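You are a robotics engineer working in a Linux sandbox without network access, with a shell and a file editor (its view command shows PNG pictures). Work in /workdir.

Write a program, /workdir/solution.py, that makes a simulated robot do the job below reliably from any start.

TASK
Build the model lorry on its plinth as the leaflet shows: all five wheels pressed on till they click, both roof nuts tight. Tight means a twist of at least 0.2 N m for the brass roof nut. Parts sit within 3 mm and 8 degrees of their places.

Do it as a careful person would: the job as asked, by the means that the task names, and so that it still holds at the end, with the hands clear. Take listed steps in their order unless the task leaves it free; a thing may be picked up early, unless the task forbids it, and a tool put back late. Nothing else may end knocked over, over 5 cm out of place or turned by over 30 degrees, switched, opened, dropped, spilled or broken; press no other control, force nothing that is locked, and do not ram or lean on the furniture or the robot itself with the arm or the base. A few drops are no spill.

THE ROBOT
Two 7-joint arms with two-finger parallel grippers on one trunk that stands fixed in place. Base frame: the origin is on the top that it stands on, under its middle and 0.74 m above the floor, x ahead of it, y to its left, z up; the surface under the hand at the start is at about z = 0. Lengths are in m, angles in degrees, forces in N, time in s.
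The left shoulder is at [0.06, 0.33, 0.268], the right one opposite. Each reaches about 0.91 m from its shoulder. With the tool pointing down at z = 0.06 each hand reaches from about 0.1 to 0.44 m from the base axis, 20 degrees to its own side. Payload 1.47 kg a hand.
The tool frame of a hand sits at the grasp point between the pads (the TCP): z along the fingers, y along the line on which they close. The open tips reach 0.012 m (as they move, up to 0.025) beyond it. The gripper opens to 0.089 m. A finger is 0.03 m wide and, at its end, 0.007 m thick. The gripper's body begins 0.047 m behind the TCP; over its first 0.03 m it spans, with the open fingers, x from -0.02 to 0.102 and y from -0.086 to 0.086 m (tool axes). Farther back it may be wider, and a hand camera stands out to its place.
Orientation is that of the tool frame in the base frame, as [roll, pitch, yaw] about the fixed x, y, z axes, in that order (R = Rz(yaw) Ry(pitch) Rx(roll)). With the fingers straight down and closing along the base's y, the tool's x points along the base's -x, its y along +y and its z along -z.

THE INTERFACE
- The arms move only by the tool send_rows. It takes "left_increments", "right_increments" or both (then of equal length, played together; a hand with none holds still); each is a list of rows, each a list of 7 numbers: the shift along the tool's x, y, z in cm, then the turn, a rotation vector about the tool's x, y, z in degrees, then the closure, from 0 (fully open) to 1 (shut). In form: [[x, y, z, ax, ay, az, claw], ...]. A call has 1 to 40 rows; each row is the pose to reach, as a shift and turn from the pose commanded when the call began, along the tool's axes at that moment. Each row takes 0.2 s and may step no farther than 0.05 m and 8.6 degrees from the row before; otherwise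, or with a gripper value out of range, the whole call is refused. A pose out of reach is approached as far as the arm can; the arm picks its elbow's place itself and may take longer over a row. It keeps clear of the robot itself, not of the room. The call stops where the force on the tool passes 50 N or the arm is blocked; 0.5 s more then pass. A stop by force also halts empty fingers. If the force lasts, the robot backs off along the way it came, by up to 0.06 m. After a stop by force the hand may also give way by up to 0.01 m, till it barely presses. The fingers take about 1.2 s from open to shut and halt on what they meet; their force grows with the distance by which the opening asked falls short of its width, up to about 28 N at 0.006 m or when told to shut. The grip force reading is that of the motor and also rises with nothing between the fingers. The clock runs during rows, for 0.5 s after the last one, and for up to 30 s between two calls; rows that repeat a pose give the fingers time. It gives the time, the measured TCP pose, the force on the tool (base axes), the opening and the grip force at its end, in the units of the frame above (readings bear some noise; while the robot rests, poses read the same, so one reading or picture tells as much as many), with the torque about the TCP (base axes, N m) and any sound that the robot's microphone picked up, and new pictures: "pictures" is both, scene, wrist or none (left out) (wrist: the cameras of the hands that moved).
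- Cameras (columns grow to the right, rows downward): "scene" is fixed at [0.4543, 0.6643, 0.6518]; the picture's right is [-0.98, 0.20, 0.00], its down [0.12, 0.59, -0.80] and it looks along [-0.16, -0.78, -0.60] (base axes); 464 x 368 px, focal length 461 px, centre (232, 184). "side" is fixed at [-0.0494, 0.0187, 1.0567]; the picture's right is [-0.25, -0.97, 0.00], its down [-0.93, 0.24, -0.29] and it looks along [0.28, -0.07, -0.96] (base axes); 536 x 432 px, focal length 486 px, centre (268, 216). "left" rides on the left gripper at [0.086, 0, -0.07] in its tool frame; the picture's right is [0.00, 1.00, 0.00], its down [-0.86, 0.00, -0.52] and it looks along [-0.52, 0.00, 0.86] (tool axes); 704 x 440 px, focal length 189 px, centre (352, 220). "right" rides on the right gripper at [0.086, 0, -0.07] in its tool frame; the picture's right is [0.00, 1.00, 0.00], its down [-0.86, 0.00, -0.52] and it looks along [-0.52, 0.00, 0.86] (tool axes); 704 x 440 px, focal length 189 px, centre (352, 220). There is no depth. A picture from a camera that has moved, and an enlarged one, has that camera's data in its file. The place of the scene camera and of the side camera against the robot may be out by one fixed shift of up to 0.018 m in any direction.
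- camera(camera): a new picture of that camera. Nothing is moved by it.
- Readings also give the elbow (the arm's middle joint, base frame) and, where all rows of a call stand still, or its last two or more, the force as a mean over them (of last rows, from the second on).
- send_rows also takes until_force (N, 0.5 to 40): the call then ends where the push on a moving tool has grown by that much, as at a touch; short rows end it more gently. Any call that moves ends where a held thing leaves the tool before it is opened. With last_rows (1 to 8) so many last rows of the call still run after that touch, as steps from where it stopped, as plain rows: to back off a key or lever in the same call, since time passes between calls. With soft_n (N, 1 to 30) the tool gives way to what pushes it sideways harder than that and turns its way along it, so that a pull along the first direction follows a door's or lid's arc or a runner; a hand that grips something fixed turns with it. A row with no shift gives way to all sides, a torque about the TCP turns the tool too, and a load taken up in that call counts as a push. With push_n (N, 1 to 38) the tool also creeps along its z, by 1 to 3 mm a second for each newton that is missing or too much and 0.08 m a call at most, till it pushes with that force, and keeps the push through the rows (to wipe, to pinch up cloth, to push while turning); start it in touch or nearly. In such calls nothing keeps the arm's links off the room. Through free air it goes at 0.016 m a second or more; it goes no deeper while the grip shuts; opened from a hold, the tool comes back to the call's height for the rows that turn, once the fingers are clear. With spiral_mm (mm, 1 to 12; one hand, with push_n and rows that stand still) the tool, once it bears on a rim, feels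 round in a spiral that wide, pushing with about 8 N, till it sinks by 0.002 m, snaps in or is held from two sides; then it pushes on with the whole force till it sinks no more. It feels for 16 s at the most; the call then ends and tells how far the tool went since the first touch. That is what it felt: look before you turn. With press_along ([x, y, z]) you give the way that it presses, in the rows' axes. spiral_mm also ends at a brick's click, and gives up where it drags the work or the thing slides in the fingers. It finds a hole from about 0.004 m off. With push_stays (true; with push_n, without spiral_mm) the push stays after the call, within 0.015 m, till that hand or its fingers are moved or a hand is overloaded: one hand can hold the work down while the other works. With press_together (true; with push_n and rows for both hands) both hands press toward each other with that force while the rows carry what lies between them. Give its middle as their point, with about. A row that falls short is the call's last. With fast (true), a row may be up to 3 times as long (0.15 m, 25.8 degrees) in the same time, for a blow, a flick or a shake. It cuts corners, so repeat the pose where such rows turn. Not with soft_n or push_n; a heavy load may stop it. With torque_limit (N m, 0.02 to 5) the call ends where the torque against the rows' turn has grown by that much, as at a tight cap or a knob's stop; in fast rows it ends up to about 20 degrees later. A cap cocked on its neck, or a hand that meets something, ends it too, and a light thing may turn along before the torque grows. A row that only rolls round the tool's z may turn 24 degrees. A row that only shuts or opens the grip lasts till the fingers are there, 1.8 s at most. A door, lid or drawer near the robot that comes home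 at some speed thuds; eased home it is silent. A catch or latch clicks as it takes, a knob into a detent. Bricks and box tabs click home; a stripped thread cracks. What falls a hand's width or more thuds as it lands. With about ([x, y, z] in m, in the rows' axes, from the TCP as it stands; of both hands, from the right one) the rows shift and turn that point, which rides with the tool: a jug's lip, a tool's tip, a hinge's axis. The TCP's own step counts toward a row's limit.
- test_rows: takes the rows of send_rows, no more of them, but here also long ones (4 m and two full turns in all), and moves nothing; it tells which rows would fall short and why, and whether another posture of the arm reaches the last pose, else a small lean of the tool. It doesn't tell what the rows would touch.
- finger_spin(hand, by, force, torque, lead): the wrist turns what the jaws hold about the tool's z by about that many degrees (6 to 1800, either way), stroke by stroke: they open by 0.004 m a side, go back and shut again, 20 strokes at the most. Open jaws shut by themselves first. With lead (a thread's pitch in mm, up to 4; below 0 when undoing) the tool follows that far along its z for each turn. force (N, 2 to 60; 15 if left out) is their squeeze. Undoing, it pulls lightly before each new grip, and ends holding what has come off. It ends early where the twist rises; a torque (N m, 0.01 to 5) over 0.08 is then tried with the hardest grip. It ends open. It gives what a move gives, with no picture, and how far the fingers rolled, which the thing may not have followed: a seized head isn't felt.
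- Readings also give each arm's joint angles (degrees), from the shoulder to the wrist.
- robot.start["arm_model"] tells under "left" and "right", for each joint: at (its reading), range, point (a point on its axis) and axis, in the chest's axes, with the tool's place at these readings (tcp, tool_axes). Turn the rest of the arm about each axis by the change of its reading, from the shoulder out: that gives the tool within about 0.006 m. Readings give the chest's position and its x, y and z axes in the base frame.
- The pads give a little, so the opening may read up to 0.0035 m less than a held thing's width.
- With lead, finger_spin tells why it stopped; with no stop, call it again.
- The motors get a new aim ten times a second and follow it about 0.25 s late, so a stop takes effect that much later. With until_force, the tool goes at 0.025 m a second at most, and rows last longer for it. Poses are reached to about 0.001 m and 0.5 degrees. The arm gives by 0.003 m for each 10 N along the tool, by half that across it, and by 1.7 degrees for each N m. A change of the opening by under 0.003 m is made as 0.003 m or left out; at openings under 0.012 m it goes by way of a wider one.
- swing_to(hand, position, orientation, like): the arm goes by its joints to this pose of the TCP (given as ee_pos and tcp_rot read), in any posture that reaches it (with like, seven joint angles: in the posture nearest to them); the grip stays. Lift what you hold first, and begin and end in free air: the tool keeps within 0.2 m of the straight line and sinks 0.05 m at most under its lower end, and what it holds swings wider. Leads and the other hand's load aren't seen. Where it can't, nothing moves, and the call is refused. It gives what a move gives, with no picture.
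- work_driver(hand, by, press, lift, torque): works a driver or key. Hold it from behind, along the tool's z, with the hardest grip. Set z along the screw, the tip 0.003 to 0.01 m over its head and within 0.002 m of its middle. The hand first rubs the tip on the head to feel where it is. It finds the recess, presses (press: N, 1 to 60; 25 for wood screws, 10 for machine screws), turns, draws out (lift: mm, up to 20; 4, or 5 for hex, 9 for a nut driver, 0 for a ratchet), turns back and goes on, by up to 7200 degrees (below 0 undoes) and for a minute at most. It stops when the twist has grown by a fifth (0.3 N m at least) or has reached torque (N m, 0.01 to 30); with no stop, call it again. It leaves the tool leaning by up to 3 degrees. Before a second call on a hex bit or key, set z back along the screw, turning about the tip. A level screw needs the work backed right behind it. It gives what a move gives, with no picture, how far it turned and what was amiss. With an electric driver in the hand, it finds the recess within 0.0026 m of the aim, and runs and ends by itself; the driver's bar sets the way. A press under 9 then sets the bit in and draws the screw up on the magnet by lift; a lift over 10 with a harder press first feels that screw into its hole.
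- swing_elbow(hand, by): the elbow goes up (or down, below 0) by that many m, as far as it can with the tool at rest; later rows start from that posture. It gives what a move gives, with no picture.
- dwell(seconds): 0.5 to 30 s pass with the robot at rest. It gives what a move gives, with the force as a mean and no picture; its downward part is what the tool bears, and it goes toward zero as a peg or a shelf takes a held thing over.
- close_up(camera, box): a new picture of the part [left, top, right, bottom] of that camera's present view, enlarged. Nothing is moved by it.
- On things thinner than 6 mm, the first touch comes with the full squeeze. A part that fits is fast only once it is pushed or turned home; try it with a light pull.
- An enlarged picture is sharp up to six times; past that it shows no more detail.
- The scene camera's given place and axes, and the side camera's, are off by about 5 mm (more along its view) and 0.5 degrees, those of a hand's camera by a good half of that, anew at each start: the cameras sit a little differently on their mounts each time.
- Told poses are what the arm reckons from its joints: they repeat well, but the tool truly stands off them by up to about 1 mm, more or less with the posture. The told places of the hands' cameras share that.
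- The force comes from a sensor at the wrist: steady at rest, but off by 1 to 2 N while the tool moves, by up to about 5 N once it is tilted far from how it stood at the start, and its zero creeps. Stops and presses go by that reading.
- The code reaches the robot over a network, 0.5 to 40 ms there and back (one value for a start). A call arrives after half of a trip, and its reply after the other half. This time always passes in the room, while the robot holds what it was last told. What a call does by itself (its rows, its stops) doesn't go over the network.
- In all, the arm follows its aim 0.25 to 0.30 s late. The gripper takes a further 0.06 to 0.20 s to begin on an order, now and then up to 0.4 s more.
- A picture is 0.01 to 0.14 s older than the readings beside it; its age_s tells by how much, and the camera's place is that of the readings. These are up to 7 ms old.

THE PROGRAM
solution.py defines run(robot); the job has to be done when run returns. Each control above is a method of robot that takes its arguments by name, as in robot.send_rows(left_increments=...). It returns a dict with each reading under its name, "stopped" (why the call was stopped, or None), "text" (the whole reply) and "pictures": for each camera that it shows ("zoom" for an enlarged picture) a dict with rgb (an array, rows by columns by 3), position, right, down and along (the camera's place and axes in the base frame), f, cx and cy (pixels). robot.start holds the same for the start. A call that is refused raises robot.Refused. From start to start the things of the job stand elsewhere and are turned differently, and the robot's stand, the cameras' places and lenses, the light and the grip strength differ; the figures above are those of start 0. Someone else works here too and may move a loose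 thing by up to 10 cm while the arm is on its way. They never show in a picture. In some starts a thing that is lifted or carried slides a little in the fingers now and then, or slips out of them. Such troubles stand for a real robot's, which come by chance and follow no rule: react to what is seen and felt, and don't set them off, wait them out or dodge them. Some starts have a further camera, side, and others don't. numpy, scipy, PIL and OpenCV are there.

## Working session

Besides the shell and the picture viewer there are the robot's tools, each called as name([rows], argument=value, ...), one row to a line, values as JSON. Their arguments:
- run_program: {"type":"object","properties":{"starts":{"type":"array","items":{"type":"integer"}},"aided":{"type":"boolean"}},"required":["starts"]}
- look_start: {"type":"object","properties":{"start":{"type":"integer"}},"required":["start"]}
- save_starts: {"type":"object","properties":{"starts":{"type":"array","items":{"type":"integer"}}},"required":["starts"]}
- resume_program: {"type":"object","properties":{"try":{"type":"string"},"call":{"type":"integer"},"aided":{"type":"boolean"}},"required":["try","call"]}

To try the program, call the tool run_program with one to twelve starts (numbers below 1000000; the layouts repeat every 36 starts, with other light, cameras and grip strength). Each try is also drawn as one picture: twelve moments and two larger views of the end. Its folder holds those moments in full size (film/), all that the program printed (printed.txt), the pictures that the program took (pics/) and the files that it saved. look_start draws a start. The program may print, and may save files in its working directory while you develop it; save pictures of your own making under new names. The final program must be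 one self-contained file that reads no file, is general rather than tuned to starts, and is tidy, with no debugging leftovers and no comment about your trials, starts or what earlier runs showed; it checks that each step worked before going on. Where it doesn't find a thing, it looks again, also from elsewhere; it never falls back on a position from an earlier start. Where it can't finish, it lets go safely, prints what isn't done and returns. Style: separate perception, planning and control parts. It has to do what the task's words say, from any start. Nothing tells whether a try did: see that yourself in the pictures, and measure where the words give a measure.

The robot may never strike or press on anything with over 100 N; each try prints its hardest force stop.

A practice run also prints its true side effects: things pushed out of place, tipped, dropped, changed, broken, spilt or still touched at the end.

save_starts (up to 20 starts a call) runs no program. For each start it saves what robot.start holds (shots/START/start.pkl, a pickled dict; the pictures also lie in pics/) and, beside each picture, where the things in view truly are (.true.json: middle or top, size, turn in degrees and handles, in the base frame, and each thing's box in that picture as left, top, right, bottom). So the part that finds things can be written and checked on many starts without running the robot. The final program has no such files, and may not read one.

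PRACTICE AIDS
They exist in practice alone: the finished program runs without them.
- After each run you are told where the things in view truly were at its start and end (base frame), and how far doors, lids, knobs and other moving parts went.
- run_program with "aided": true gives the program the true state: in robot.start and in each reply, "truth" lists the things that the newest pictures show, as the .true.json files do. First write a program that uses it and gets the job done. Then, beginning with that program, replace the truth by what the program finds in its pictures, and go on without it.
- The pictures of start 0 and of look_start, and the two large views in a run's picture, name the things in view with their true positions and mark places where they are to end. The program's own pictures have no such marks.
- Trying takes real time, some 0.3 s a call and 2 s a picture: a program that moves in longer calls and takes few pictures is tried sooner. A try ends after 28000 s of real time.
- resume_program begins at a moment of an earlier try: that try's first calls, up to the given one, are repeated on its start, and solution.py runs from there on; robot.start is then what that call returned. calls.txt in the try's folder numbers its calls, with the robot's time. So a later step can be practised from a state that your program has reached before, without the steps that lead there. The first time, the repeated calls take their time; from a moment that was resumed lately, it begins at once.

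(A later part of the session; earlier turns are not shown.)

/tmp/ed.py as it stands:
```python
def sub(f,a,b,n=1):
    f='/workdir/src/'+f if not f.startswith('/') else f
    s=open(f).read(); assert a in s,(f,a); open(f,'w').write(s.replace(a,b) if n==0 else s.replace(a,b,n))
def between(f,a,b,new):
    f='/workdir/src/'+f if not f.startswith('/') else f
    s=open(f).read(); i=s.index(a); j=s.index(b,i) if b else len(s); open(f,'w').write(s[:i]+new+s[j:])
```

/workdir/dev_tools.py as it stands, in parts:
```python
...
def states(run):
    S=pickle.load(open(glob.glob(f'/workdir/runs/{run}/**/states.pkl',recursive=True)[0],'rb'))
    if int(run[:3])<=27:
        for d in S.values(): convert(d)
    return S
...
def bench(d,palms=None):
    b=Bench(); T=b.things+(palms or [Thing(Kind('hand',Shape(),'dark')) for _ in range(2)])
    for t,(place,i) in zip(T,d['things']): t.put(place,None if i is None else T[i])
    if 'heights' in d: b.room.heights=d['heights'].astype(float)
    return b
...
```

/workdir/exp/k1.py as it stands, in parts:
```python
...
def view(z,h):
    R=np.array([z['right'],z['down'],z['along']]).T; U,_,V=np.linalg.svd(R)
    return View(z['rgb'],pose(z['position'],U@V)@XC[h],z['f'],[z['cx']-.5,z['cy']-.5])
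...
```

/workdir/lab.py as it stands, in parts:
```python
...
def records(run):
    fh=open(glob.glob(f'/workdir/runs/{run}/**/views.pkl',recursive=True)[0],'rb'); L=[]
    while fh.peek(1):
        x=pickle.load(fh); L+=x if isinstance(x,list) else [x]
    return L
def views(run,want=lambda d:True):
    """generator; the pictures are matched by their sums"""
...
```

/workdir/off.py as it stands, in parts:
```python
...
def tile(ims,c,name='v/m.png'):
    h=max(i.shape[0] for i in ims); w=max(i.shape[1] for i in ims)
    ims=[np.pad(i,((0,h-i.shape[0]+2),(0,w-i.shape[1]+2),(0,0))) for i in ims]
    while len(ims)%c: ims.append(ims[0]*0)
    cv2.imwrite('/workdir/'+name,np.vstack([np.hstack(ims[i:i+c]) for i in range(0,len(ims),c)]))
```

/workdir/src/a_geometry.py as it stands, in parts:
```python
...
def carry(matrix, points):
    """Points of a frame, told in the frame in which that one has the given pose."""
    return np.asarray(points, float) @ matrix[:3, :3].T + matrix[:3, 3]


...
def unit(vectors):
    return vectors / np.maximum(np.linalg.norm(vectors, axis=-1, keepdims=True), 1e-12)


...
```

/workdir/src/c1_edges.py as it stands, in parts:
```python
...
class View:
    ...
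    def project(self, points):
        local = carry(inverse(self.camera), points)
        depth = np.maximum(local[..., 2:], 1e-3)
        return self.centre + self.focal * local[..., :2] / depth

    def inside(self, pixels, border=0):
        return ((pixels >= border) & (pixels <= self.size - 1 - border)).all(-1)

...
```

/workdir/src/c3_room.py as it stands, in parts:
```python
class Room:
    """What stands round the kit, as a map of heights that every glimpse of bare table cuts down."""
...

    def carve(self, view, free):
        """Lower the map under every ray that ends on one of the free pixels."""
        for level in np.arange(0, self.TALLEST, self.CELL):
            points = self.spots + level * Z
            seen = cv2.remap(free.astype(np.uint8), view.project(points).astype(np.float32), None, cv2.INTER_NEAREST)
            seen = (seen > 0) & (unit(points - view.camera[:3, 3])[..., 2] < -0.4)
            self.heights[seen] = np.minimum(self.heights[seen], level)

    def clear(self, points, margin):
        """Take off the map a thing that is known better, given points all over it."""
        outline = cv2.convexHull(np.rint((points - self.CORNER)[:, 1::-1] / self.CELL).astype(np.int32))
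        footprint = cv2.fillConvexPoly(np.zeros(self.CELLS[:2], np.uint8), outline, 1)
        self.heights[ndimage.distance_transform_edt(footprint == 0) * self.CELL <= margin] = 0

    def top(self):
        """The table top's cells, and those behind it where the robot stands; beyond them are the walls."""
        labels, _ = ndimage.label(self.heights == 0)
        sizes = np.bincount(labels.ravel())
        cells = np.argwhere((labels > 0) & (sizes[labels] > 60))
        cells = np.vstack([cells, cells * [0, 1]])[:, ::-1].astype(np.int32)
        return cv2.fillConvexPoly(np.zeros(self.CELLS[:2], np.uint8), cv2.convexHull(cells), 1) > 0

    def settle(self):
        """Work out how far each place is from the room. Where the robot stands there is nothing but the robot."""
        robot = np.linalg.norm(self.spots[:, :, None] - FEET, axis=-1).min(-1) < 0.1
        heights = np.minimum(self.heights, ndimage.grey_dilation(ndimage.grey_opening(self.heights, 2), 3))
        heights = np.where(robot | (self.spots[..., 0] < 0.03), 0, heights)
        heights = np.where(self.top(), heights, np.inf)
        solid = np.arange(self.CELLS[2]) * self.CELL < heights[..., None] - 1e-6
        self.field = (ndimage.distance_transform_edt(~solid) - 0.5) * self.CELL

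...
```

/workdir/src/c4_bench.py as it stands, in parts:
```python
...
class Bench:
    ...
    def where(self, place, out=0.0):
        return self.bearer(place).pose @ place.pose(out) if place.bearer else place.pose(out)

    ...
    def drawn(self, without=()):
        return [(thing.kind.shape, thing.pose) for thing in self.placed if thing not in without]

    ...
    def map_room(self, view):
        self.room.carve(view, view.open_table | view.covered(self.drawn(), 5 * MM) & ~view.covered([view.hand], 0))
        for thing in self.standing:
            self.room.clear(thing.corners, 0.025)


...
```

```bash
cd /workdir && cat src/e1_arm.py src/b3_kit.py
```

```text
# ======================================================================================
# Control
# ======================================================================================

TOUCH = 4.0


class Setback(Exception):
    """Something went wrong that another approach may mend."""


class Upset(Setback):
    """A thing is not where it was, through no fault of the approach."""


class DeadEnd(Setback):
    """No plan is to be found as things stand."""


class Arm:
    """One arm with its gripper and its camera."""

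    def __init__(self, robot, side):
        self.robot = robot
        self.side = side
        self.chain = Chain(robot.start, side)
        self.whole_picture = robot.start["pictures"][side]
        self.reading = robot.start
        self.aim = self.tool
        self.claw = 0.0
        self.mount = CAMERA
        self.calibrated = False
        self.clicks = 0
        self.stand = None
        self.grasp = None
        self.palm = Thing(Kind("hand", Shape(), "dark"))
        self.palm.put(self.tool)

    @property
    def tool(self):
        axes = Rotation.from_euler("xyz", self.reading[self.side + "_tcp_rot"], degrees=True).as_matrix()
        return pose(self.reading[self.side + "_ee_pos"], axes)

    @property
    def posture(self):
        return np.array(self.reading[self.side + "_joint angles"]) * DEG * self.chain.senses

    @property
    def opening(self):
        return self.reading[self.side + "_grip_width"]

    @property
    def force(self):
        return np.array(self.reading[self.side + "_wrist_force"])

    @property
    def held(self):
        return self.palm.load[0] if self.palm.load else None

    @property
    def wrist(self):
        """The way that the wrist has to stay turned: with a load, as it was when that was taken up."""
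        return Chain.wrist(self.stand.above) if self.held else 0

    def _note(self, reply, aim):
        """Keep a reply, and the pose from which the robot will count the next rows. Tells why it stopped, if it did."""
        self.reading = reply
        self.palm.put(self.tool)
        self.clicks += "snap" in str(reply.get("heard"))
        self.aim = self.tool if reply["stopped"] or gap(aim, self.tool)[0] > 12 * MM else aim
        part = self.held
        if part and ("left the tool" in str(reply["stopped"]) or self.opening < self.grasp.width - 6 * MM):
            part.lose()
            raise Upset(f"the {part.kind.name} slipped from the {self.side} hand")
        return reply["stopped"]

    def _rows(self, twists):
        rows = [[*map(float, twist[:3] * 100), *map(float, twist[3:] / DEG), self.claw] for twist in twists]
        return {self.side + "_increments": rows}

    def _send(self, twists, aim, **options):
        return self._note(self.robot.send_rows(**self._rows(twists), **options), aim)

    def _twists(self, targets, stride):
        twists = [np.zeros(6)]
        for target in targets:
            leg = to_twist(inverse(self.aim) @ target) - twists[-1]
            count = np.ceil(max(np.linalg.norm(leg[:3]) / stride, np.linalg.norm(leg[3:]) / (8 * DEG), 1))
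            twists += list(twists[-1] + np.linspace(0, 1, min(int(count), 40 // len(targets)) + 1)[1:, None] * leg)
        return twists[1:]

    def reaches(self, *targets):
        return "short by" not in self.robot.test_rows(**self._rows(self._twists(targets, 30 * MM)))["text"]

    def move(self, *targets, stride=30 * MM, **options):
        """Go in straight lines through some poses."""
        return self._send(self._twists(targets, stride), targets[-1], **options)

    def roll(self, angle, stride=23 * DEG, **options):
        """Turn about the fingers' axis."""
        twists = np.linspace(0, angle, int(abs(angle) / stride) + 2)[1:, None] * np.eye(6)[5]
        return self._send(twists, self.aim @ from_twist(twists[-1]), **options)

    def stay(self, rows):
        return self._send(np.zeros((rows, 6)), self.aim)

    def swing(self, posture):
        target = self.chain.forward(posture[None])[0][0]
        angles = Rotation.from_matrix(target[:3, :3]).as_euler("xyz", degrees=True)
        reply = self.robot.swing_to(hand=self.side, position=target[:3, 3].tolist(), orientation=angles.tolist(),
                                    like=(posture * self.chain.senses / DEG).tolist())
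        return self._note(reply, target)

    def grip(self, opening):
        self.claw = float(np.clip(1 - opening / FULL_OPENING, 0, 1))
        self.stay(2)

    def closes_on(self, width):
        """Shut the fingers. Tells whether they met something that wide."""
        self.grip(0)
        trace("grip", self, width)
        return max(width - 4 * MM, 0.2 * MM) < self.opening < width + 2 * MM

    def _view(self, picture):
        return View(picture["rgb"], self.tool @ self.mount, picture["f"], (picture["cx"] - 0.5, picture["cy"] - 0.5),
                    (draw_hand(round(self.opening, 4)), self.tool))

    def look(self):
        return self._view(self.robot.camera(camera=self.side)["pictures"][self.side])

    def look_at(self, points):
        """An enlarged picture that takes in the points."""
        whole = self.whole_picture
        size = np.array(whole["rgb"].shape[1::-1])
        local = carry(inverse(self.tool @ self.mount), points)
        pixels = (whole["cx"], whole["cy"]) + whole["f"] * local[:, :2] / np.maximum(local[:, 2:], 0.01)
        low, high = np.clip([pixels.min(0), pixels.max(0)], 0, size)
        half = size / 2 * np.clip(((high - low) / size).max(), 1 / 6, 1)
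        middle = np.clip((low + high) / 2, half, size - half)
        box = np.rint(np.r_[middle - half, middle + half]).astype(int).tolist()
        return self._view(self.robot.close_up(camera=self.side, box=box)["pictures"]["zoom"])

    def calibrate(self):
        """Learn how the camera sits, from a close look at the empty fingers."""
        self.grip(50 * MM)
        tip = tip_reach(self.opening)
        view = self.look_at(carry(self.tool, cuboid((0, 0, tip - 0.018), (0.02, 0.039, 0.022))))
        fit = find_mount(view, self.tool, self.opening)
        trace("mount", fit)
        if fit.support > 0.7:
            self.mount, self.calibrated = fit.pose, True


class Pilot:
    """Gets the arms about, one at a time; the one at work is first in the list."""

    def __init__(self, arms, reach):
        self.arms = arms
        self.reach = reach

    @staticmethod
    def go(arm, *targets, **options):
        """A move in straight lines that has to arrive."""
        stopped = arm.move(*targets, **options)
        if gap(arm.tool, targets[-1])[0] > 3 * MM:
            raise Setback(f"the {arm.side} hand did not arrive: {stopped}")

    @staticmethod
    def rise(arm):
        """Leave the work straight upward, then by the way that the hand came."""
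        if arm.tool[2, 3] < TRAVEL_LEVEL - 0.01:
            level, retreat = TRAVEL_LEVEL, np.zeros(3)
            if arm.stand:
                level, retreat = arm.stand.hover[2, 3], (arm.stand.gate - arm.stand.tool)[:3, 3] * [1, 1, 0]
            arm.move(raised(arm.aim, level), raised(shifted(arm.aim, retreat), TRAVEL_LEVEL))

    def fly(self, arm, goal):
        """Swing an arm to a posture. Where the robot refuses a leg, a route that begins otherwise is sought."""
        refused = []
        for _ in range(6):
            routes = (route for route in self.reach.routes(arm, goal)
                      if not any(np.allclose(leg, route[0], atol=2 * DEG) for leg in refused))
            try:
                for leg in next(routes):
                    self._swing(arm, leg)
                return
            except arm.robot.Refused:
                refused.append(leg)
            except StopIteration:
                break
        raise Setback(f"no way for the {arm.side} arm")

    def _swing(self, arm, posture):
        """One leg of a route. A load that has to tilt on the way is carried in shorter ones."""
        try:
            stopped = arm.swing(posture)
        except arm.robot.Refused:
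            if not arm.held or np.abs(posture - arm.posture).max() < 20 * DEG:
                raise
            self._swing(arm, (arm.posture + posture) / 2)
            return self._swing(arm, posture)
        if stopped:
            raise Setback(f"the {arm.side} arm was stopped: {stopped}")

    def park(self, arm):
        self.rise(arm)
        parked = arm.chain.parked(arm.posture, bool(arm.held))
        if np.abs(arm.posture - parked)[:6].max() > 15 * DEG:
            self.fly(arm, parked)

    def travel(self, stand):
        """Bring an arm to the gate of a stand, with the other one out of the way."""
        arm = stand.arm
        self.arms.sort(key=lambda each: each is not arm)
        self.park(self.arms[1])
        self.rise(arm)
        arm.stand = stand
        if np.abs(arm.posture - stand.above).max() > 2 * DEG:
            self.fly(arm, stand.above)
        if stand.tool[2, 3] < TRAVEL_LEVEL and not arm.reaches(stand.hover, stand.tool):
            raise Setback(f"the {arm.side} hand cannot get down there")


# ======================================================================================
# The parts and the leaflet's steps
# ======================================================================================

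@dataclass(eq=False)
class Grasp:
    """The tool's pose in a part's frame, the width that the fingers close on, and how poor a hold that gives.

    Grasps of one family come from the same direction.
    """
    tool: np.ndarray
    width: float
    flaw: float = 0.0
    family: tuple = ()


@dataclass(eq=False)
class Pinch:
    """A box in a part (mm) on whose faces the fingers can close along an axis, and what speaks against doing so."""
    closing: np.ndarray
    xs: tuple
    ys: tuple
    zs: tuple
    flaw: float = 0.0

    LEANS = np.arange(-60, 61, 15) * DEG
    RISES = np.array([-11, -8, -5, 1.6, 2.6, 4.5, 7.5, 11, 15, 20, 26]) * MM

    def bearings(self):
        """Each way of coming at the box: the side that is taken for its bottom, and the tool's axes."""
        across = np.roll(self.closing, 1), np.roll(self.closing, 2)
        for side, sign, lean, flip in itertools.product(across, (-1, 1), self.LEANS, (-1, 1)):
            fingers = turn(self.closing, lean) @ (sign * side)
            yield sign * side, np.transpose([np.cross(flip * self.closing, fingers), flip * self.closing, fingers])

    def grasps(self, down, axes, shape):
        """The grasps of one bearing, with the pads' leading corners at several heights and places along the box."""
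        low, high = np.transpose([self.xs, self.ys, self.zs]) * MM
        width, middle, along = (high - low) @ self.closing, (low + high) / 2, np.cross(self.closing, down)
        half = (high - low) / 2 * (1 - self.closing)
        face = middle + list(itertools.product(*(np.linspace(-size, size, round(size / MM) + 1) for size in half)))
        corner = axes @ [PAD * np.sign(np.round(axes[:, 0] @ down, 6)), 0, tip_reach(width)]
        slides = np.arange(-26, 27) * 2.5 * MM
        underneath = (shape.corners @ down).max() - middle @ down - half @ np.abs(down)
        for rise in np.unique(np.maximum(self.RISES, 1.6 * MM - underneath)):
            places = middle + (half @ np.abs(down) - rise) * down - corner + slides[:, None] * along
            x, _, z = np.moveaxis((face - places[:, None]) @ axes - tip_reach(width) * Z, -1, 0)
            inset = np.minimum(PAD - np.abs(x), np.minimum(-z, PAD_LENGTH + z))
            shares = (inset > 0) / np.maximum((inset > 0).sum(1, keepdims=True), 1)
            patch = shares @ face
            size = np.sqrt(np.abs(shares @ (face**2).sum(1) - (patch**2).sum(1)))
            lever = np.linalg.norm((patch - shape.balance) * (1 - self.closing), axis=1)
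            flaws = (0.6 * np.exp(-np.maximum(inset.max(1), 0) / (4 * MM)) + 0.5 * np.exp(-size / (3 * MM))
                     + 8 * lever + 0.5 * np.abs(slides) + self.flaw)
            for index in range(flaws.argmin() % 3, len(slides), 3):
                if inset[index].max() > 0.8 * MM:
                    yield Grasp(pose(places[index], axes), width, flaws[index], (self, *axes.round(3).ravel()))


@dataclass(eq=False)
class Kind:
    """A sort of thing.

    turns counts the turns about its z that leave it as it was, and a reversible one may be turned over as well.
    up is the direction in it that points up on the lorry.
    """
    name: str
    shape: Shape
    colours: str
    turns: int = 1
    pinches: tuple = ()
    reversible: bool = False
    up: tuple = (0, 0, 1)

    @cached_property
    def twins(self):
        return np.array([pose(rotation=turn(Z, 2 * np.pi * index / self.turns) @ turn(X, over * np.pi))
                         for over in range(1 + self.reversible) for index in range(self.turns)])

    def nearest(self, where, other):
        """Of a pose's twins, the one that is turned least from another pose."""
        twins = where @ self.twins
        return twins[np.einsum("nij,ij->n", twins[:, :3, :3], other[:3, :3]).argmax()]

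    def unlike(self, directions, others, angle):
        """Whether no twin turns some directions into any of the others."""
        turned = self.twins[:, :3, :3] @ directions
        return all(np.abs(turned - other).max((1, 2)).min() > angle for other in others)

    @cached_property
    def rests(self):
        """The ways in which it can lie on the table, the right way up first."""
        downs = []
        for down in self.shape.footings:
            if self.unlike(down[:, None], downs, 12 * DEG):
                downs.append(down[:, None])
        return sorted((self.resting(upending(down.ravel())) for down in downs), key=self.uprightness, reverse=True)

    @cached_property
    def attitudes(self):
        """Its rests, and ways of being tilted that are spread evenly between them."""
        downs = [-rest[2, :3, None] for rest in self.rests]
        for down in unit(np.array([each for each in itertools.product(range(-4, 5), repeat=3) if any(each)])):
            if self.unlike(down[:, None], downs, 17 * DEG):
                downs.append(down[:, None])
        return [self.resting(upending(down.ravel())) for down in downs]

    @cached_property
    def tips(self):
        """Ways of standing it on an edge from which it falls the right way up."""
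        def height(axis, tilt):
            return carry(self.resting(turn(axis, tilt * DEG) @ self.rests[0][:3, :3]), self.shape.balance)[2]

        return [self.resting(turn(axis, tilt * DEG) @ self.rests[0][:3, :3]) for tilt in (30, 60) for axis in (X, Y, -X, -Y)
                if np.diff([height(axis, angle) for angle in range(0, tilt + 11, 10)]).min() > 0]

    def uprightness(self, where):
        return ((where @ self.twins)[:, 2, :3] @ self.up).max()

    def resting(self, axes):
        return pose(-(self.shape.corners @ axes[2]).min() * Z, axes)

    def levelled(self, where):
        """A pose put flat on the table, if it is all but that."""
        for rest, twin in itertools.product(self.rests, self.twins):
            off = (rest @ twin)[2] - where[2]
            if np.linalg.norm(off[:3]) < 3 * DEG and abs(off[3]) < 5 * MM:
                return slid(rest @ twin, where)
        return where

    @cached_property
    def grasps(self):
        found = []
        for pinch in self.pinches:
            bearings = []
            for down, axes in pinch.bearings():
                if self.unlike(np.c_[down, axes], bearings, DEG):
                    bearings.append(np.c_[down, axes])
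                    found += pinch.grasps(down, axes, self.shape)
        return found


CHASSIS = Kind("chassis", draw_chassis(), "purple yellow", 1, (Pinch(Y, (-60, 60), (-31.75, 31.75), (-17, 0)),))
WHEEL_RACK = Kind("wheel rack", draw_rack(66, 40, 12), "yellow", 2, (Pinch(Y, (-60, 60), (-40, 40), (0, 12)),))
BOARD_RACK = Kind("board rack", draw_rack(46, 49.7, 16), "yellow")
WHEEL = Kind("wheel", draw_wheel(), "dark", 24, reversible=True, up=(0, 1, 0), pinches=(
    Pinch(X, (-21.65, 21.65), (0, 0), (-6, 6)), Pinch(Z, (-13, 13), (-13, 13), (-6.5, 6.5), 0.9)))
CLOCKWORK = Kind("clockwork unit", draw_clockwork(), "dark", 2, (
    Pinch(Y, (-16, 16), (-16.9, 16.9), (0, 24)), Pinch(X, (-16.9, 16.9), (-16, 16), (0, 24), 0.2)))
RADIATOR = Kind("radiator", draw_radiator(), "yellow pale", 2, (
    Pinch(Y, (-4.6, 4.6), (-22, 22), (0, 37)), Pinch(X, (-5.45, 5.45), (-21, 21), (0, 37), 0.2)))
BONNET = Kind("bonnet", draw_bonnet(), "teal", 2, (
    Pinch(Y, (-19.5, 19.5), (-20, 20), (0, 31)), Pinch(X, (-19.5, 19.5), (-20, 20), (29.5, 31), 0.3)))
STEERING_WHEEL = Kind("steering wheel", draw_steering_wheel(), "dark", 24, (
    Pinch(X, (-13, 13), (0, 0), (0, 9)), Pinch(Z, (-8, 8), (-8, 8), (0, 9), 0.3)))
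SEAT = Kind("seat", draw_seat(), "red", 1, (
    Pinch(Y, (-11, 11), (-19, 19), (0, 15)), Pinch(Y, (6, 11), (-19, 19), (0, 39)),
    Pinch(X, (5.1, 12), (-18, 18), (17, 39), 0.3), Pinch(X, (-12, 12), (-18, 18), (0, 15), 0.3),
    Pinch(Z, (-11, 3), (-18, 18), (0, 16), 0.3)))
BED = Kind("load bed", draw_bed(), "yellow teal", 1, (
    Pinch(Y, (-50, 50), (-28.45, 28.45), (0, 11.9)), Pinch(X, (-50.1, -48.5), (-25, 25), (13, 50), 0.5),
    Pinch(Z, (-44, 50), (-28, 28), (0, 11.9), 0.3)))
TAILBOARD = Kind("tailboard", draw_board(4), "pale yellow", 2, (
    Pinch(Y, (-12.7, 12.7), (-3.3, 3.3), (0, 23.6)), Pinch(X, (-25.4, 25.4), (-0.75, 0.75), (0, 25), 0.5)))
SIDEBOARD = Kind("sideboard", draw_board(6), "teal yellow", 2, (
    Pinch(Y, (-21, 21), (-0.75, 0.75), (0, 25)), Pinch(X, (-38.1, 38.1), (-0.75, 0.75), (0, 25), 0.5)))
ROOF = Kind("roof", draw_roof(), "pale yellow", 2, (
    Pinch(Y, (-38, 38), (-28, 28), (0, 10)), Pinch(X, (-38.1, 38.1), (-28, 28), (8.5, 10), 0.3)))
NUT = Kind("nut", draw_nut(), "yellow pale", 24, (
    Pinch(X, (-12.1, 12.1), (0, 0), (3, 13)), Pinch(Z, (-4, 4), (-4, 4), (0, 13), 0.3)))
BASES = (CHASSIS, WHEEL_RACK, BOARD_RACK)
KIT = (*BASES, CLOCKWORK, RADIATOR, BONNET, STEERING_WHEEL, SEAT, BED, ROOF, NUT, NUT)


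@dataclass(eq=False)
class Place:
    """Where a kind of part goes on the kind that bears it, or on the table.

    It goes in along a way; it meets its pins at entry, and is let go while still short of home (mm).
    """
    kind: Kind
    bearer: Kind | None
    spot: tuple
    entry: float = 10.0
    axes: np.ndarray = field(default_factory=lambda: np.eye(3))
    way: np.ndarray = field(default_factory=lambda: Z)
    short: float = 0.0

    def pose(self, out=0.0):
        return pose(np.multiply(self.spot, MM) + out * self.way, self.axes)

    @property
    def threaded(self):
        return self.kind is NUT and self.bearer is CHASSIS

    @property
    def rough(self):
        """Whether the part is left to find its own rest on the table."""
        return self.short and not self.bearer


ON_EDGE = turn(X, 90 * DEG)
CROSSWISE = turn(Z, 90 * DEG)
SLOTS = (
    *(Place(WHEEL, WHEEL_RACK, (x, y, 25.5), 9, ON_EDGE) for x in (-38, 38) for y in (-23, 23)),
    *(Place(SIDEBOARD, BOARD_RACK, (0, y, 16)) for y in (-36, 0)),
    Place(TAILBOARD, BOARD_RACK, (0, 36, 16)),
)
LEAFLET = (
    *(Place(WHEEL, CHASSIS, (x, side * 41.4, AXLE_LEVEL), 14, ON_EDGE, side * Y, 5.5) for x in AXLES for side in (-1, 1)),
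    Place(CLOCKWORK, CHASSIS, (-83, 0, 0)),
    Place(RADIATOR, CHASSIS, (-109.5, 0, 0)),
    Place(BONNET, CHASSIS, (-83, 0, 0), 40),
    Place(STEERING_WHEEL, CHASSIS, (-44, 0, 32), 9, short=1.5),
    Place(SEAT, CHASSIS, (-8.1, 0, 0)),
    Place(BED, CHASSIS, (63.5, 0, 0)),
    Place(TAILBOARD, BED, (44, 0, 11.9), axes=CROSSWISE),
    *(Place(SIDEBOARD, BED, (-6, side * 23, 11.9)) for side in (-1, 1)),
    Place(ROOF, CHASSIS, (-27, 0, 58), 11, CROSSWISE),
    *(Place(NUT, CHASSIS, (x, y, 68), 9, short=6) for x, y in PILLARS),
)


class Thing:
    """One thing of the kit.

    Its mounting is its pose on what bears it, or in the base frame; None while it is lost.
    Its anchor is the mounting that it was put in, before any picture had a say.
    Its haunts are mountings and bearers at which it is worth looking for it then.
    """

    def __init__(self, kind):
        self.kind = kind
        self.mounting = self.anchor = None
        self.bearer = None
        self.load = []
        self.last_seen = None
        self.haunts = []
        self.searches = 0

    def put(self, mounting, bearer=None):
        if self.bearer:
            self.bearer.load.remove(self)
        if bearer:
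            bearer.load.append(self)
        self.mounting, self.anchor, self.bearer = mounting, mounting, bearer

    def hand_to(self, bearer):
        """Let another thing, or the table, bear it where it is."""
        self.put(inverse(bearer.pose) @ self.pose if bearer else self.pose, bearer)

    def lose(self):
        self.last_seen, self.searches = self.pose, 0
        self.put(None)

    def mark(self):
        self.haunts = [(self.mounting, self.bearer)]

    @property
    def root(self):
        return self.bearer.root if self.bearer else self

    @property
    def family(self):
        return [self] + [member for thing in self.load for member in thing.family]

    @property
    def pose(self):
        return self.bearer.pose @ self.mounting if self.bearer else self.mounting

    @pose.setter
    def pose(self, where):
        self.mounting = inverse(self.bearer.pose) @ where if self.bearer else where

    @property
    def middle(self):
        return carry(self.pose, self.kind.shape.middle)

    @property
    def corners(self):
        return carry(self.pose, self.whole.corners)

    @property
    def whole(self):
        """Its shape with all that it bears."""
        borne = [(thing.whole, thing.mounting) for thing in self.load]
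        return Group([(self.kind.shape, np.eye(4)), *borne]) if borne else self.kind.shape
```

```bash
cd /workdir && cat exp/dev.py dev_tools.py lab.py exp/replay.py exp/vroom.py exp/feas.py ed.py; ls exp runs | head -150
```

```text
import pickle, time, os, glob
np.set_printoptions(precision=2, suppress=True, linewidth=170)
VIEWS, STATES, LOG, CALLS = [], {}, open('log.txt', 'w'), [0]
RESUME = None
def say(*a):
    print(CALLS[0], *a, file=LOG, flush=True)
_view0 = Arm._view
def _logged(self, picture):
    v = _view0(self, picture)
    with open('views.pkl', 'ab') as f:
        pickle.dump(dict(clock=self.reading['clock'], side=self.side, tool=self.tool, opening=self.opening, mount=self.mount, call=CALLS[0],
                      f=v.focal, centre=v.centre, sum=int(picture['rgb'][::7, ::7].sum()), posture=self.posture, state=snapshot(B[0], False) if B else None), f)
    return v
Arm._view = _logged
B = []
def snapshot(b, full=True):
    T = b.bench.things + [a.palm for a in sorted(b.arms, key=lambda a: a.side)]
    ix = lambda t: T.index(t) if t else None
    d = dict(things=[(t.mounting, ix(t.bearer)) for t in T], fitted={LEAFLET.index(s): T.index(t) for s, t in b.fitted.items()})
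    if full:
        d.update(heights=b.bench.room.heights.astype(np.float16), first=b.arms[0].side, site=b.site, lore=[(t.last_seen, [(m, ix(x)) for m, x in t.haunts]) for t in T],
                 arms={a.side: dict(reading={k: v for k, v in a.reading.items() if k not in ('pictures', 'truth')}, aim=a.aim, claw=a.claw, mount=a.mount, calibrated=a.calibrated) for a in b.arms},
                 more={a.side: (a.stand and (a.stand.tool, a.stand.hover, a.stand.gate, a.stand.above, a.stand.cost, a.stand.sweep), a.grasp and (a.grasp.tool, a.grasp.width, a.grasp.flaw)) for a in b.arms})
    return d
def restore(b, d):
    T = b.bench.things + [a.palm for a in sorted(b.arms, key=lambda a: a.side)]
    for t, (m, i) in zip(T, d['things']): t.put(m, None if i is None else T[i])
    b.fitted.update({LEAFLET[s]: T[t] for s, t in d['fitted'].items()})
    if 'heights' in d:
        b.bench.room.heights = d['heights'].astype(float); b.bench.room.settle(); b.site = d.get('site')
        for a in b.arms: a.__dict__.update(d['arms'][a.side])
        for t, (seen, haunts) in zip(T, d.get('lore', [])): t.last_seen, t.haunts = seen, [(m, None if i is None else T[i]) for m, i in haunts]
        for a in b.arms if 'more' in d else []:
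            s, g = d['more'][a.side]; a.stand, a.grasp = s and Stand(a, *s), g and Grasp(*g)
        b.arms.sort(key=lambda a: a.side != d['first'])
def keep(b, key=None):
    STATES[key or CALLS[0]] = snapshot(b); pickle.dump(STATES, open('states.pkl', 'wb'))
def tw(t): return np.r_[t[:3] / MM, t[3:] / DEG].round(1)
TRUTH = [None]
def versus(kind, where):
    m = carry(where, kind.shape.middle); T = TRUTH[0] or []
    T = T['things'] if isinstance(T, dict) else T
    t = min(T, key=lambda t: np.linalg.norm(t['centre'] - m), default=None)
    return 'err %s' % ((m - t['centre']) / MM).round(1) if t and np.linalg.norm(t['centre'] - m) < .012 else ''
def told(s): return '%s lean %.0f %s cost %.2f ret %.2f sweep %.0f' % (s.arm.side, np.arccos(min(1, -s.tool[2, 2])) / DEG, (s.above / DEG).round().astype(int), s.cost, np.hypot(*(s.gate - s.tool)[:2, 3]), s.sweep / DEG)
def mis(bench, place, part): return 'out %.1f aside %.1f turn %.1f' % tuple(np.array(bench.misfit(place, part)) / [MM, MM, DEG])
def trace(tag, *a):
    if tag == 'measure': say('    measure', a[0].kind.name, 's %.2f m %.3f c %.2f' % (a[1].support, a[2], a[3]), tw(np.r_[a[1].pose[:3, 3] - a[0].pose[:3, 3], to_twist(a[1].pose @ inverse(a[0].pose))[3:]]), versus(a[0].kind, a[1].pose))
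    elif tag == 'identify':
        r = sorted(((round(float(f.support), 2), t.kind.name, (f.pose[:3, 3] / MM).round(), f.pose[2, :3].round(1)) for t, f in a[0].items()), key=lambda x: -x[0])[:2]
        if r and r[0][0] > .2: say('  identify', *r[0], '|', *r[1][:2] if len(r) > 1 else '')
    elif tag == 'mount': say('mount', tw(to_twist(inverse(CAMERA) @ a[0].pose)), round(a[0].support, 2))
    elif tag == 'plan':
        m = a[0]; say('  plan', m.part.kind.name, (m.part.middle / MM).round(), 'to', m.place.bearer.name if m.place.bearer else 'TABLE %s' % np.round(m.place.spot), 'w %.1f' % (m.grasp.width / MM), 'tip', (carry(m.grasp.tool, tip_reach(m.grasp.width) * Z) / MM).round(), 'total %.2f' % m.cost, told(m.stand))
    elif tag == 'put': say('  put', told(a[0]))
    elif tag == 'grip': say('    grip %.1f (%.1f)' % (a[0].opening / MM, a[1] / MM), a[0].reading[a[0].side + '_gripper_force'])
    elif tag == 'out': say('   ', mis(B[0].bench, a[1], a[0].held), 'F', a[0].force, 'touch' if a[0].reading['stopped'] else '')
    elif tag == 'released': say('  released', mis(*a))
    elif tag == 'squeezed': say('  squeezed %.1f' % (a[0].opening / MM), a[1], a[0].force)
    elif tag == 'pressed': say('  pressed', a[1], '%.1f' % a[2])
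    elif tag == 'stroke': say('  stroke %.0f z %.1f w %.1f' % (a[1], a[0].tool[2, 3] / MM, a[0].opening / MM), a[0].force, a[0].reading[a[0].side + '_ft_torque'], (a[0].posture / DEG).round())
    elif tag == 'step':
        say('STEP', LEAFLET.index(a[1]), a[1].kind.name, 'clock', a[0].arms[0].reading['clock'], 'real %.0f' % (time.time() - T0)); keep(a[0])
    elif tag == 'setback': say('SETBACK', a[1]); keep(a[0])
    else: say(' ', tag, *a)
T0 = time.time()
class Counted:
    def __init__(self, robot, start): self._r = robot; self.start = start; self.Refused = robot.Refused
    def __getattr__(self, name):
        def call(**k):
            try: r = getattr(self._r, name)(**k)
            except self.Refused as e:
                say('   REFUSED', name, np.round(k.get('like', 0)), str(e)[:300]); raise
            CALLS[0] += 1
            if r.get('truth'): TRUTH[0] = r['truth']
            if name == 'test_rows' and 'short by' in r['text']: say('   ?', r['text'][:260])
            if r.get('heard') or (r.get('stopped') and ('until_force' not in k or 'asked' not in r['stopped'])): say('   !', name, str(r.get('stopped'))[:110], r.get('heard'))
            return r
        return call
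def run(robot):
    import traceback
    start = robot.start
    if RESUME:
        folder, call = RESUME; CALLS[0] = call
        start = pickle.load(open(glob.glob(f'/workdir/runs/{folder}/**/first.pkl', recursive=True)[0], 'rb'))
    pickle.dump(start, open('first.pkl', 'wb'))
    b = Builder(Counted(robot, start)); B.append(b)
    if RESUME: restore(b, pickle.load(open(glob.glob(f'/workdir/runs/{folder}/**/states.pkl', recursive=True)[0], 'rb'))[call])
    try: (main if 'main' in globals() else Builder.build)(b)
    except Exception:
        say(traceback.format_exc()); print(traceback.format_exc()[-300:])
    keep(b, 'end')
    say('END real %.0f cpu %.0f' % (time.time() - T0, time.process_time()), 'fitted', len(b.fitted))
from lab import *
OLD=[0,1,6,10,11,12,13,14,15,16,17,18,2,3,4,5,7,8,9,19,20]   # new index -> index in states of runs <= 027
def states(run):
    S=pickle.load(open(glob.glob(f'/workdir/runs/{run}/**/states.pkl',recursive=True)[0],'rb'))
    if int(run[:3])<=27:
        for d in S.values(): convert(d)
    return S
def convert(d):
    T=[d['things'][i] for i in OLD]
    d['things']=[(m@pose(rotation=ON_EDGE) if 12<=k<16 else m,None if i is None else OLD.index(i)) for k,(m,i) in enumerate(T)]
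    d['fitted']={s:OLD.index(t) for s,t in d['fitted'].items()}
    return d
def bench(d,palms=None):
    b=Bench(); T=b.things+(palms or [Thing(Kind('hand',Shape(),'dark')) for _ in range(2)])
    for t,(place,i) in zip(T,d['things']): t.put(place,None if i is None else T[i])
    if 'heights' in d: b.room.heights=d['heights'].astype(float)
    return b
def builder(run,key='end'):
    class R:
        start=pickle.load(open(glob.glob(f'/workdir/runs/{run}/**/first.pkl',recursive=True)[0],'rb'))
    b=Builder(R); d=states(run)[key]
    T=b.bench.things+[a.palm for a in b.arms]
    for t,(place,i) in zip(T,d['things']): t.put(place,None if i is None else T[i])
    b.fitted.update({LEAFLET[s]:T[t] for s,t in d['fitted'].items()})
    b.bench.room.heights=d['heights'].astype(float); b.bench.room.settle()
    for a in b.arms: a.__dict__.update(d['arms'][a.side])
    for t,(seen,haunts) in zip(T,d.get('lore',[])): t.last_seen,t.haunts=seen,[(m,None if i is None else T[i]) for m,i in haunts]
    for a in b.arms if 'more' in d else []:
        s,g=d['more'][a.side]; a.stand,a.grasp=s and Stand(a,*s),g and Grasp(*g)
    b.arms.sort(key=lambda a:a.side!=d['first'])
    return b
def from_truth(i):
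    class R: start=start(i)
    b=Builder(R); t=truth(i); B=b.bench
    def get(n): return [x for x in t if n in x['name']]
    def put(kind,c,yaw,k=0):
        th=B.all(kind)[k]; Rm=turn(Z,yaw*DEG); m=Rm@kind.shape.middle; th.put(pose([c[0]-m[0],c[1]-m[1],0],Rm)@kind.rests[0])
    for n,kind in (('chassis',CHASSIS),('clockwork',CLOCKWORK),('bonnet',BONNET),('radiator',RADIATOR),('seat',SEAT),('cab roof',ROOF),('bed',BED),('steering',STEERING_WHEEL),('nut',NUT)):
        x=get(n)[0]; put(kind,x['centre'],x['yaw'])
    w=get('lorry wheel'); put(WHEEL_RACK,np.mean([x['centre'] for x in w],0),w[0]['yaw'])
    s=get('board'); c=np.mean([x['centre'] for x in s],0); d=np.subtract(get('tailboard')[0]['centre'],c); put(BOARD_RACK,c,np.arctan2(d[1],d[0])/DEG-90)
    P=np.vstack([carry(x.pose,x.kind.shape.corners) for x in B.placed]); lo,hi=P.min(0)-.12,P.max(0)+.12; S=B.room.spots
    B.room.heights[(S[...,0]<hi[0])&(S[...,1]>min(lo[1],-.5))&(S[...,1]<max(hi[1],.5))]=0; B.room.heights[S[...,0]<.9]*=(np.abs(S[...,1])>1.1)[S[...,0]<.9]; B.room.settle()
    return b
"""offline helpers on top of the built solution"""
import sys,glob,json,pickle,time,re,os,importlib
sys.path.insert(0,'/workdir')
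import numpy as np, cv2
from solution import *
from off import tile, truth
np.set_printoptions(precision=4,suppress=True,linewidth=170)
def load(f,opening=FULL_OPENING):
    j=json.load(open(f[:-3]+'json')); im=cv2.imread(f)[...,::-1].copy()
    cam=pose(j['position'],straighten(np.transpose([j['right'],j['down'],j['along']])))
    v=View(im,cam,j['f'],(j['cx']-.5,j['cy']-.5),(draw_hand(opening),cam@inverse(CAMERA))); v.name=f.split('/')[-1][:-4]; return v
def files(run,pat='*'):
    return sorted([f for f in glob.glob(f'/workdir/runs/{run}/pics/{pat}.png') if not re.search('scene|side',f.split('/')[-1])],key=lambda f:int(f.split('/')[-1].split('_')[0]))
def bgr(v): return v.rgb[...,::-1].copy()
def overlay(im,v,shape,T,col=(0,255,255)):
    for p in v.edges(shape,T)[1]: im[int(round(p[1])),int(round(p[0]))]=col
    return im
def start(i): return pickle.load(open(f'/workdir/shots/{i%36}/start.pkl','rb'))
def records(run):
    fh=open(glob.glob(f'/workdir/runs/{run}/**/views.pkl',recursive=True)[0],'rb'); L=[]
    while fh.peek(1):
        x=pickle.load(fh); L+=x if isinstance(x,list) else [x]
    return L
def views(run,want=lambda d:True):
    """generator; the pictures are matched by their sums"""
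    cache=f'/tmp/sums_{run}.pkl'
    if not os.path.exists(cache): pickle.dump({int(cv2.imread(f)[::7,::7].sum()):f for f in files(run)},open(cache,'wb'))
    ims=pickle.load(open(cache,'rb'))
    for d in records(run):
        if d['sum'] not in ims or not want(d): continue
        f=ims[d['sum']]; v=View(cv2.imread(f)[...,::-1].copy(),d['tool']@d['mount'],d['f'],d['centre'],(draw_hand(d['opening']),d['tool'])); v.name=f.split('/')[-1][:-4]; v.d=d; yield v
from lab import *
import solution
def tr(tag,*a):
    if tag=='identify':
        r=sorted(((round(float(f.support),2),t.kind.name) for t,f in a[0].items()),reverse=True)[:2]
        if r and r[0][0]>.2: print('   ',cur,r)
    else: print(tag,a)
solution.trace=tr
b=Bench(); t0=time.time()
for v in views(sys.argv[1]):
    cur=v.d['call']
    if 'zoom' in v.name:
        if abs(v.d['opening']-.05)>1 or b.lost: b.identify(v)
    else: b.forget_moved(v); print(cur,'frames',len(b.strangers(v)),round(time.time()-t0,1))
print('lost',[t.kind.name for t in b.lost],round(time.time()-t0,1))
for t in b.placed: print(t.kind.name,(t.middle*1000).round(1),round(heading(t.pose)/DEG,1))
"""vroom.py run:key .. : the room maps"""
from lab import *
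import dev_tools as D
ims=[]
for a in sys.argv[1:]:
    run,key=(a+':end').split(':')[:2]; d=D.states(run)[int(key) if key.isdigit() else key]; b=D.bench(d)
    h=b.room.heights; top=b.room.top(); im=cv2.applyColorMap((h/0.28*255).astype(np.uint8),cv2.COLORMAP_JET); im[~top]//=3
    S=4; im=cv2.resize(im,None,fx=S,fy=S,interpolation=cv2.INTER_NEAREST)
    for s,w in b.drawn():
        p=(carry(w,s.corners)-Room.CORNER)[:,1::-1]/Room.CELL*S+S/2; cv2.polylines(im,[cv2.convexHull(p.astype(np.int32))],True,(255,255,255),1)
    for x,y in((.06,.33),(.06,-.33),(0,0)): cv2.circle(im,(int((y+1.25)/Room.CELL*S),int((x+.45)/Room.CELL*S)),4*S,(0,0,0),2)
    im=im[::-1,::-1][20*S:95*S,30*S:165*S].copy(); cv2.putText(im,a,(3,14),0,.5,(255,255,255)); ims.append(im)
tile(ims,3)
from lab import *
import dev_tools as D
def short(s): return s.arm.side[0]+('%.0f'%(np.arccos(min(1,-s.tool[2,2]))/DEG) if s.tool[2,2]>-.999 else '')+('f' if abs(s.above[4])>2 else '')+('^' if np.hypot(*(s.gate-s.tool)[:2,3])>.01 else '')
def check(b,tag,verbose=False):
    out=[]; t0=time.time(); B=b.bench; B.level()
    for step in b.remaining:
        b.reach.slack=0
        for k in range(9):
            t1=time.time()
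            try: m=b.mend_site() or b.fetching(step)
            except DeadEnd:
                b.reach.slack+=5*MM; out.append('[bolder]')
                if b.reach.slack<.016: continue
                out.append('[NO %s]'%step.kind.name); p=[t for t in B.all(step.kind) if t not in b.fitted.values()][0]; p.put(step.pose(),B.bearer(step)); b.fitted[step]=p; break
            if verbose: print('  ',m.part.kind.name,short(m.stand),'w %.1f'%(m.grasp.width/MM),'tip',(carry(m.grasp.tool,tip_reach(m.grasp.width)*Z)/MM).round(),'flaw %.2f cost %.2f'%(m.grasp.flaw,m.cost),'%.1fs'%(time.time()-t1))
            if m.part.kind in BASES:
                d=m.place.pose()[:3,3]-m.part.pose[:3,3]; out.append('SHIFT-%s(%.0f,%.0f,%.0f %s)'%(m.part.kind.name[:4],d[0]/MM,d[1]/MM,heading(m.place.pose()@inverse(m.part.pose))/DEG,short(m.stand)))
            else: out.append(('' if m.part.kind is step.kind else m.part.kind.name[:4].upper()+':')+short(m.stand)+('' if m.place is step else '>slot' if m.place.bearer else '>table')+('(%.1f)'%m.cost if m.cost>2 else ''))
            if time.time()-t1>25: out.append('<%.0fs>'%(time.time()-t1))
            b.arms.sort(key=lambda a:a is not m.stand.arm); m.part.put(m.place.pose(),B.bearer(m.place))
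            if m.place.rough:
                out[-1]+='~%d'%m.place.short; kd=m.part.kind; w=m.part.pose
                r=kd.rests[0] if kd.levelled(w) is w else kd.levelled(w); m.part.put(slid(r,w))
            if m.place is step: b.fitted[step]=m.part; break
        f={WHEEL:b.planner.squeezing,STEERING_WHEEL:b.planner.pressing,NUT:b.planner.screwing}.get(step.kind)
        if f:
            s=f(step)
            if not s: out.append('[FAST]')
            elif s.cost>1.5 or 0<s.sweep<4: out.append('{%s %.1f %.0f}'%(short(s),s.cost,s.sweep/DEG))
    print(tag,' '.join(out),'%.0fs'%(time.time()-t0),flush=True)
if __name__=='__main__':
  for a in sys.argv[1:]:
    if a!='-v': check(D.from_truth(int(a)) if a.isdigit() else D.builder(a,34 if a=='018_start0' else 'end'),a,'-v' in sys.argv)
def sub(f,a,b,n=1):
    f='/workdir/src/'+f if not f.startswith('/') else f
    s=open(f).read(); assert a in s,(f,a); open(f,'w').write(s.replace(a,b) if n==0 else s.replace(a,b,n))
def between(f,a,b,new):
    f='/workdir/src/'+f if not f.startswith('/') else f
    s=open(f).read(); i=s.index(a); j=s.index(b,i) if b else len(s); open(f,'w').write(s[:i]+new+s[j:])
exp:
H.pkl
X0.pkl
X36.pkl
Xr.pkl
base.py
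cal1.py
cal2.py
cal3.py
cal5.pkl
col.py
d1.py
d2.py
d3.py
d4.py
dev.py
dims.py
e1.py
e2.py
e3.py
e4.py
e5.py
e6.py
e7.py
feas.py
j0.py
j1.py
j2.py
j3.py
j4.py
k0.py
k1.py
k2.py
m1.py
m10.py
m11.py
m12.py
m13.py
m14.py
m2.py
m3.py
m4.py
m5.py
m6.py
m7.py
m8.py
m9.py
n1.py
n2.py
plan.py
post.py
pres.py
replay.py
rests.py
rum.py
s1.py
s2.py
s3.py
seen.py
show.py
sights.py
slides.py
t.py
top.py
vmask.py
vroom.py
why.py

runs:
003_start0
004_start0
005_start0
006_start0
007_start0
008_start0
009_start0
010_start0
011_start0
012_start10
012_start2
012_start21
012_start27
012_start4
012_start9
013_start0
014_start36
015_start9
016_start9
017_start0
018_start0
019_start0
020_start0
021_start0
022_start0
023_start0
024_start0
025_start0
026_start1
026_start10
026_start14
026_start15
026_start16
026_start2
026_start24
026_start27
026_start3
026_start4
026_start6
026_start9
027_start0
028_start0
029_start0
030_start0
030_start12
030_start17
030_start21
031_start17
032_start17
033_start12
033_start15
033_start2
033_start23
033_start24
033_start9
034_start11
034_start13
034_start20
034_start22
034_start5
034_start6
035_start10
035_start11
035_start13
035_start22
035_start5
035_start6
036_start10
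036_start11
036_start22
036_start37
036_start38
036_start43
036_start45
036_start5
036_start51
036_start60
036_start63
036_start69
```

```bash
cd /workdir && cp -r src src_036 && cat > exp/remap.py <<'EOF'
"""remap.py run.. : replay map_room over the survey's wide views; saves /tmp/heights_run.pkl"""
from lab import *
import dev_tools as D
def remap(run):
    S=D.states(run); k0=min(k for k in S if k!='end') if len(S)>1 else 'end'
    R=[d for d in records(run) if k0=='end' or d['call']<=k0]
    room=Room()
    for v in views(run,lambda d:(k0=='end' or d['call']<=k0) and d['f']<300):
        later=[d for d in R if d['call']>v.d['call'] and d['f']<300]
        b=D.bench(later[0]['state'] if later else {'things':S[k0]['things']}) if int(run[:3])>27 else D.bench({'things':S[k0]['things']}); b.room=room; b.map_room(v)
    room.settle(); return room,D.bench(S[k0])
def draw(room,b,name):
    h=room.heights; top=room.top(); im=cv2.applyColorMap((h/0.28*255).astype(np.uint8),cv2.COLORMAP_JET); im[~top]//=3
    S=4; im=cv2.resize(im,None,fx=S,fy=S,interpolation=cv2.INTER_NEAREST)
    for s,w in b.drawn():
        p=(carry(w,s.corners)-Room.CORNER)[:,1::-1]/Room.CELL*S+S/2; cv2.polylines(im,[cv2.convexHull(p.astype(np.int32))],True,(255,255,255),1)
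    for x,y in((.06,.33),(.06,-.33),(0,0)): cv2.circle(im,(int((y+1.25)/Room.CELL*S),int((x+.45)/Room.CELL*S)),4*S,(0,0,0),2)
    im=im[::-1,::-1][20*S:95*S,30*S:165*S].copy(); cv2.putText(im,name,(3,14),0,.5,(255,255,255)); return im
if __name__=='__main__':
    ims=[]
    for run in sys.argv[1:]:
        t0=time.time(); room,b=remap(run); pickle.dump(room.heights,open(f'/tmp/heights_{run}.pkl','wb'))
        ims+=[draw(b.room,b,run+' old'),draw(room,b,run+' new')]; print(run,'%.0fs'%(time.time()-t0),'wall',Room.CORNER[1]+Room.CELL*np.argwhere(room.top()[50:70].any(0)).min())
    tile(ims,2)
EOF
cat > /tmp/e.py <<'EOF'
import sys; sys.path.insert(0,'/workdir')
from ed import *
between('c3_room.py','    def carve(','    def clear(','''    def carve(self, view, free):
        """Lower the map under the rays that end on free pixels, but not where they pass under what leans over a cell."""
        levels = np.arange(0, self.TALLEST, self.CELL)
        points = self.spots[:, :, None] + levels[:, None] * Z
        pixels = np.rint(view.project(points))
        seen = view.inside(pixels) & (unit(points - view.camera[:3, 3])[..., 2] < -0.4)
        columns, rows = np.moveaxis(pixels * seen[..., None], -1, 0).astype(int)
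        met = ndimage.label(~free & ~view.fingers)[0][rows, columns] * seen
        standing = (met > 0) & ((met == met[..., :1]) | ~seen[..., :1])
        above = seen & free[rows, columns] & (levels > np.where(standing, levels, -1).max(-1, keepdims=True))
        self.heights = np.minimum(self.heights, np.where(above, levels, self.TALLEST).min(-1))

''')
sub('c3_room.py','labels, _ = ndimage.label(self.heights == 0)','labels, _ = ndimage.label(ndimage.binary_opening(self.heights == 0, np.ones((3, 3))))')
sub('c3_room.py','(~solid) - 0.5)','(~solid) - 1)')
EOF
python /tmp/e.py && ./mk.sh exp/j0.py && OMP_NUM_THREADS=1 timeout 500 python -m exp.remap 036_start11 036_start22 036_start10
```

```text
036_start11 2s wall -0.5375
036_start22 5s wall -0.5
036_start10 4s wall -0.48749999999999993
```

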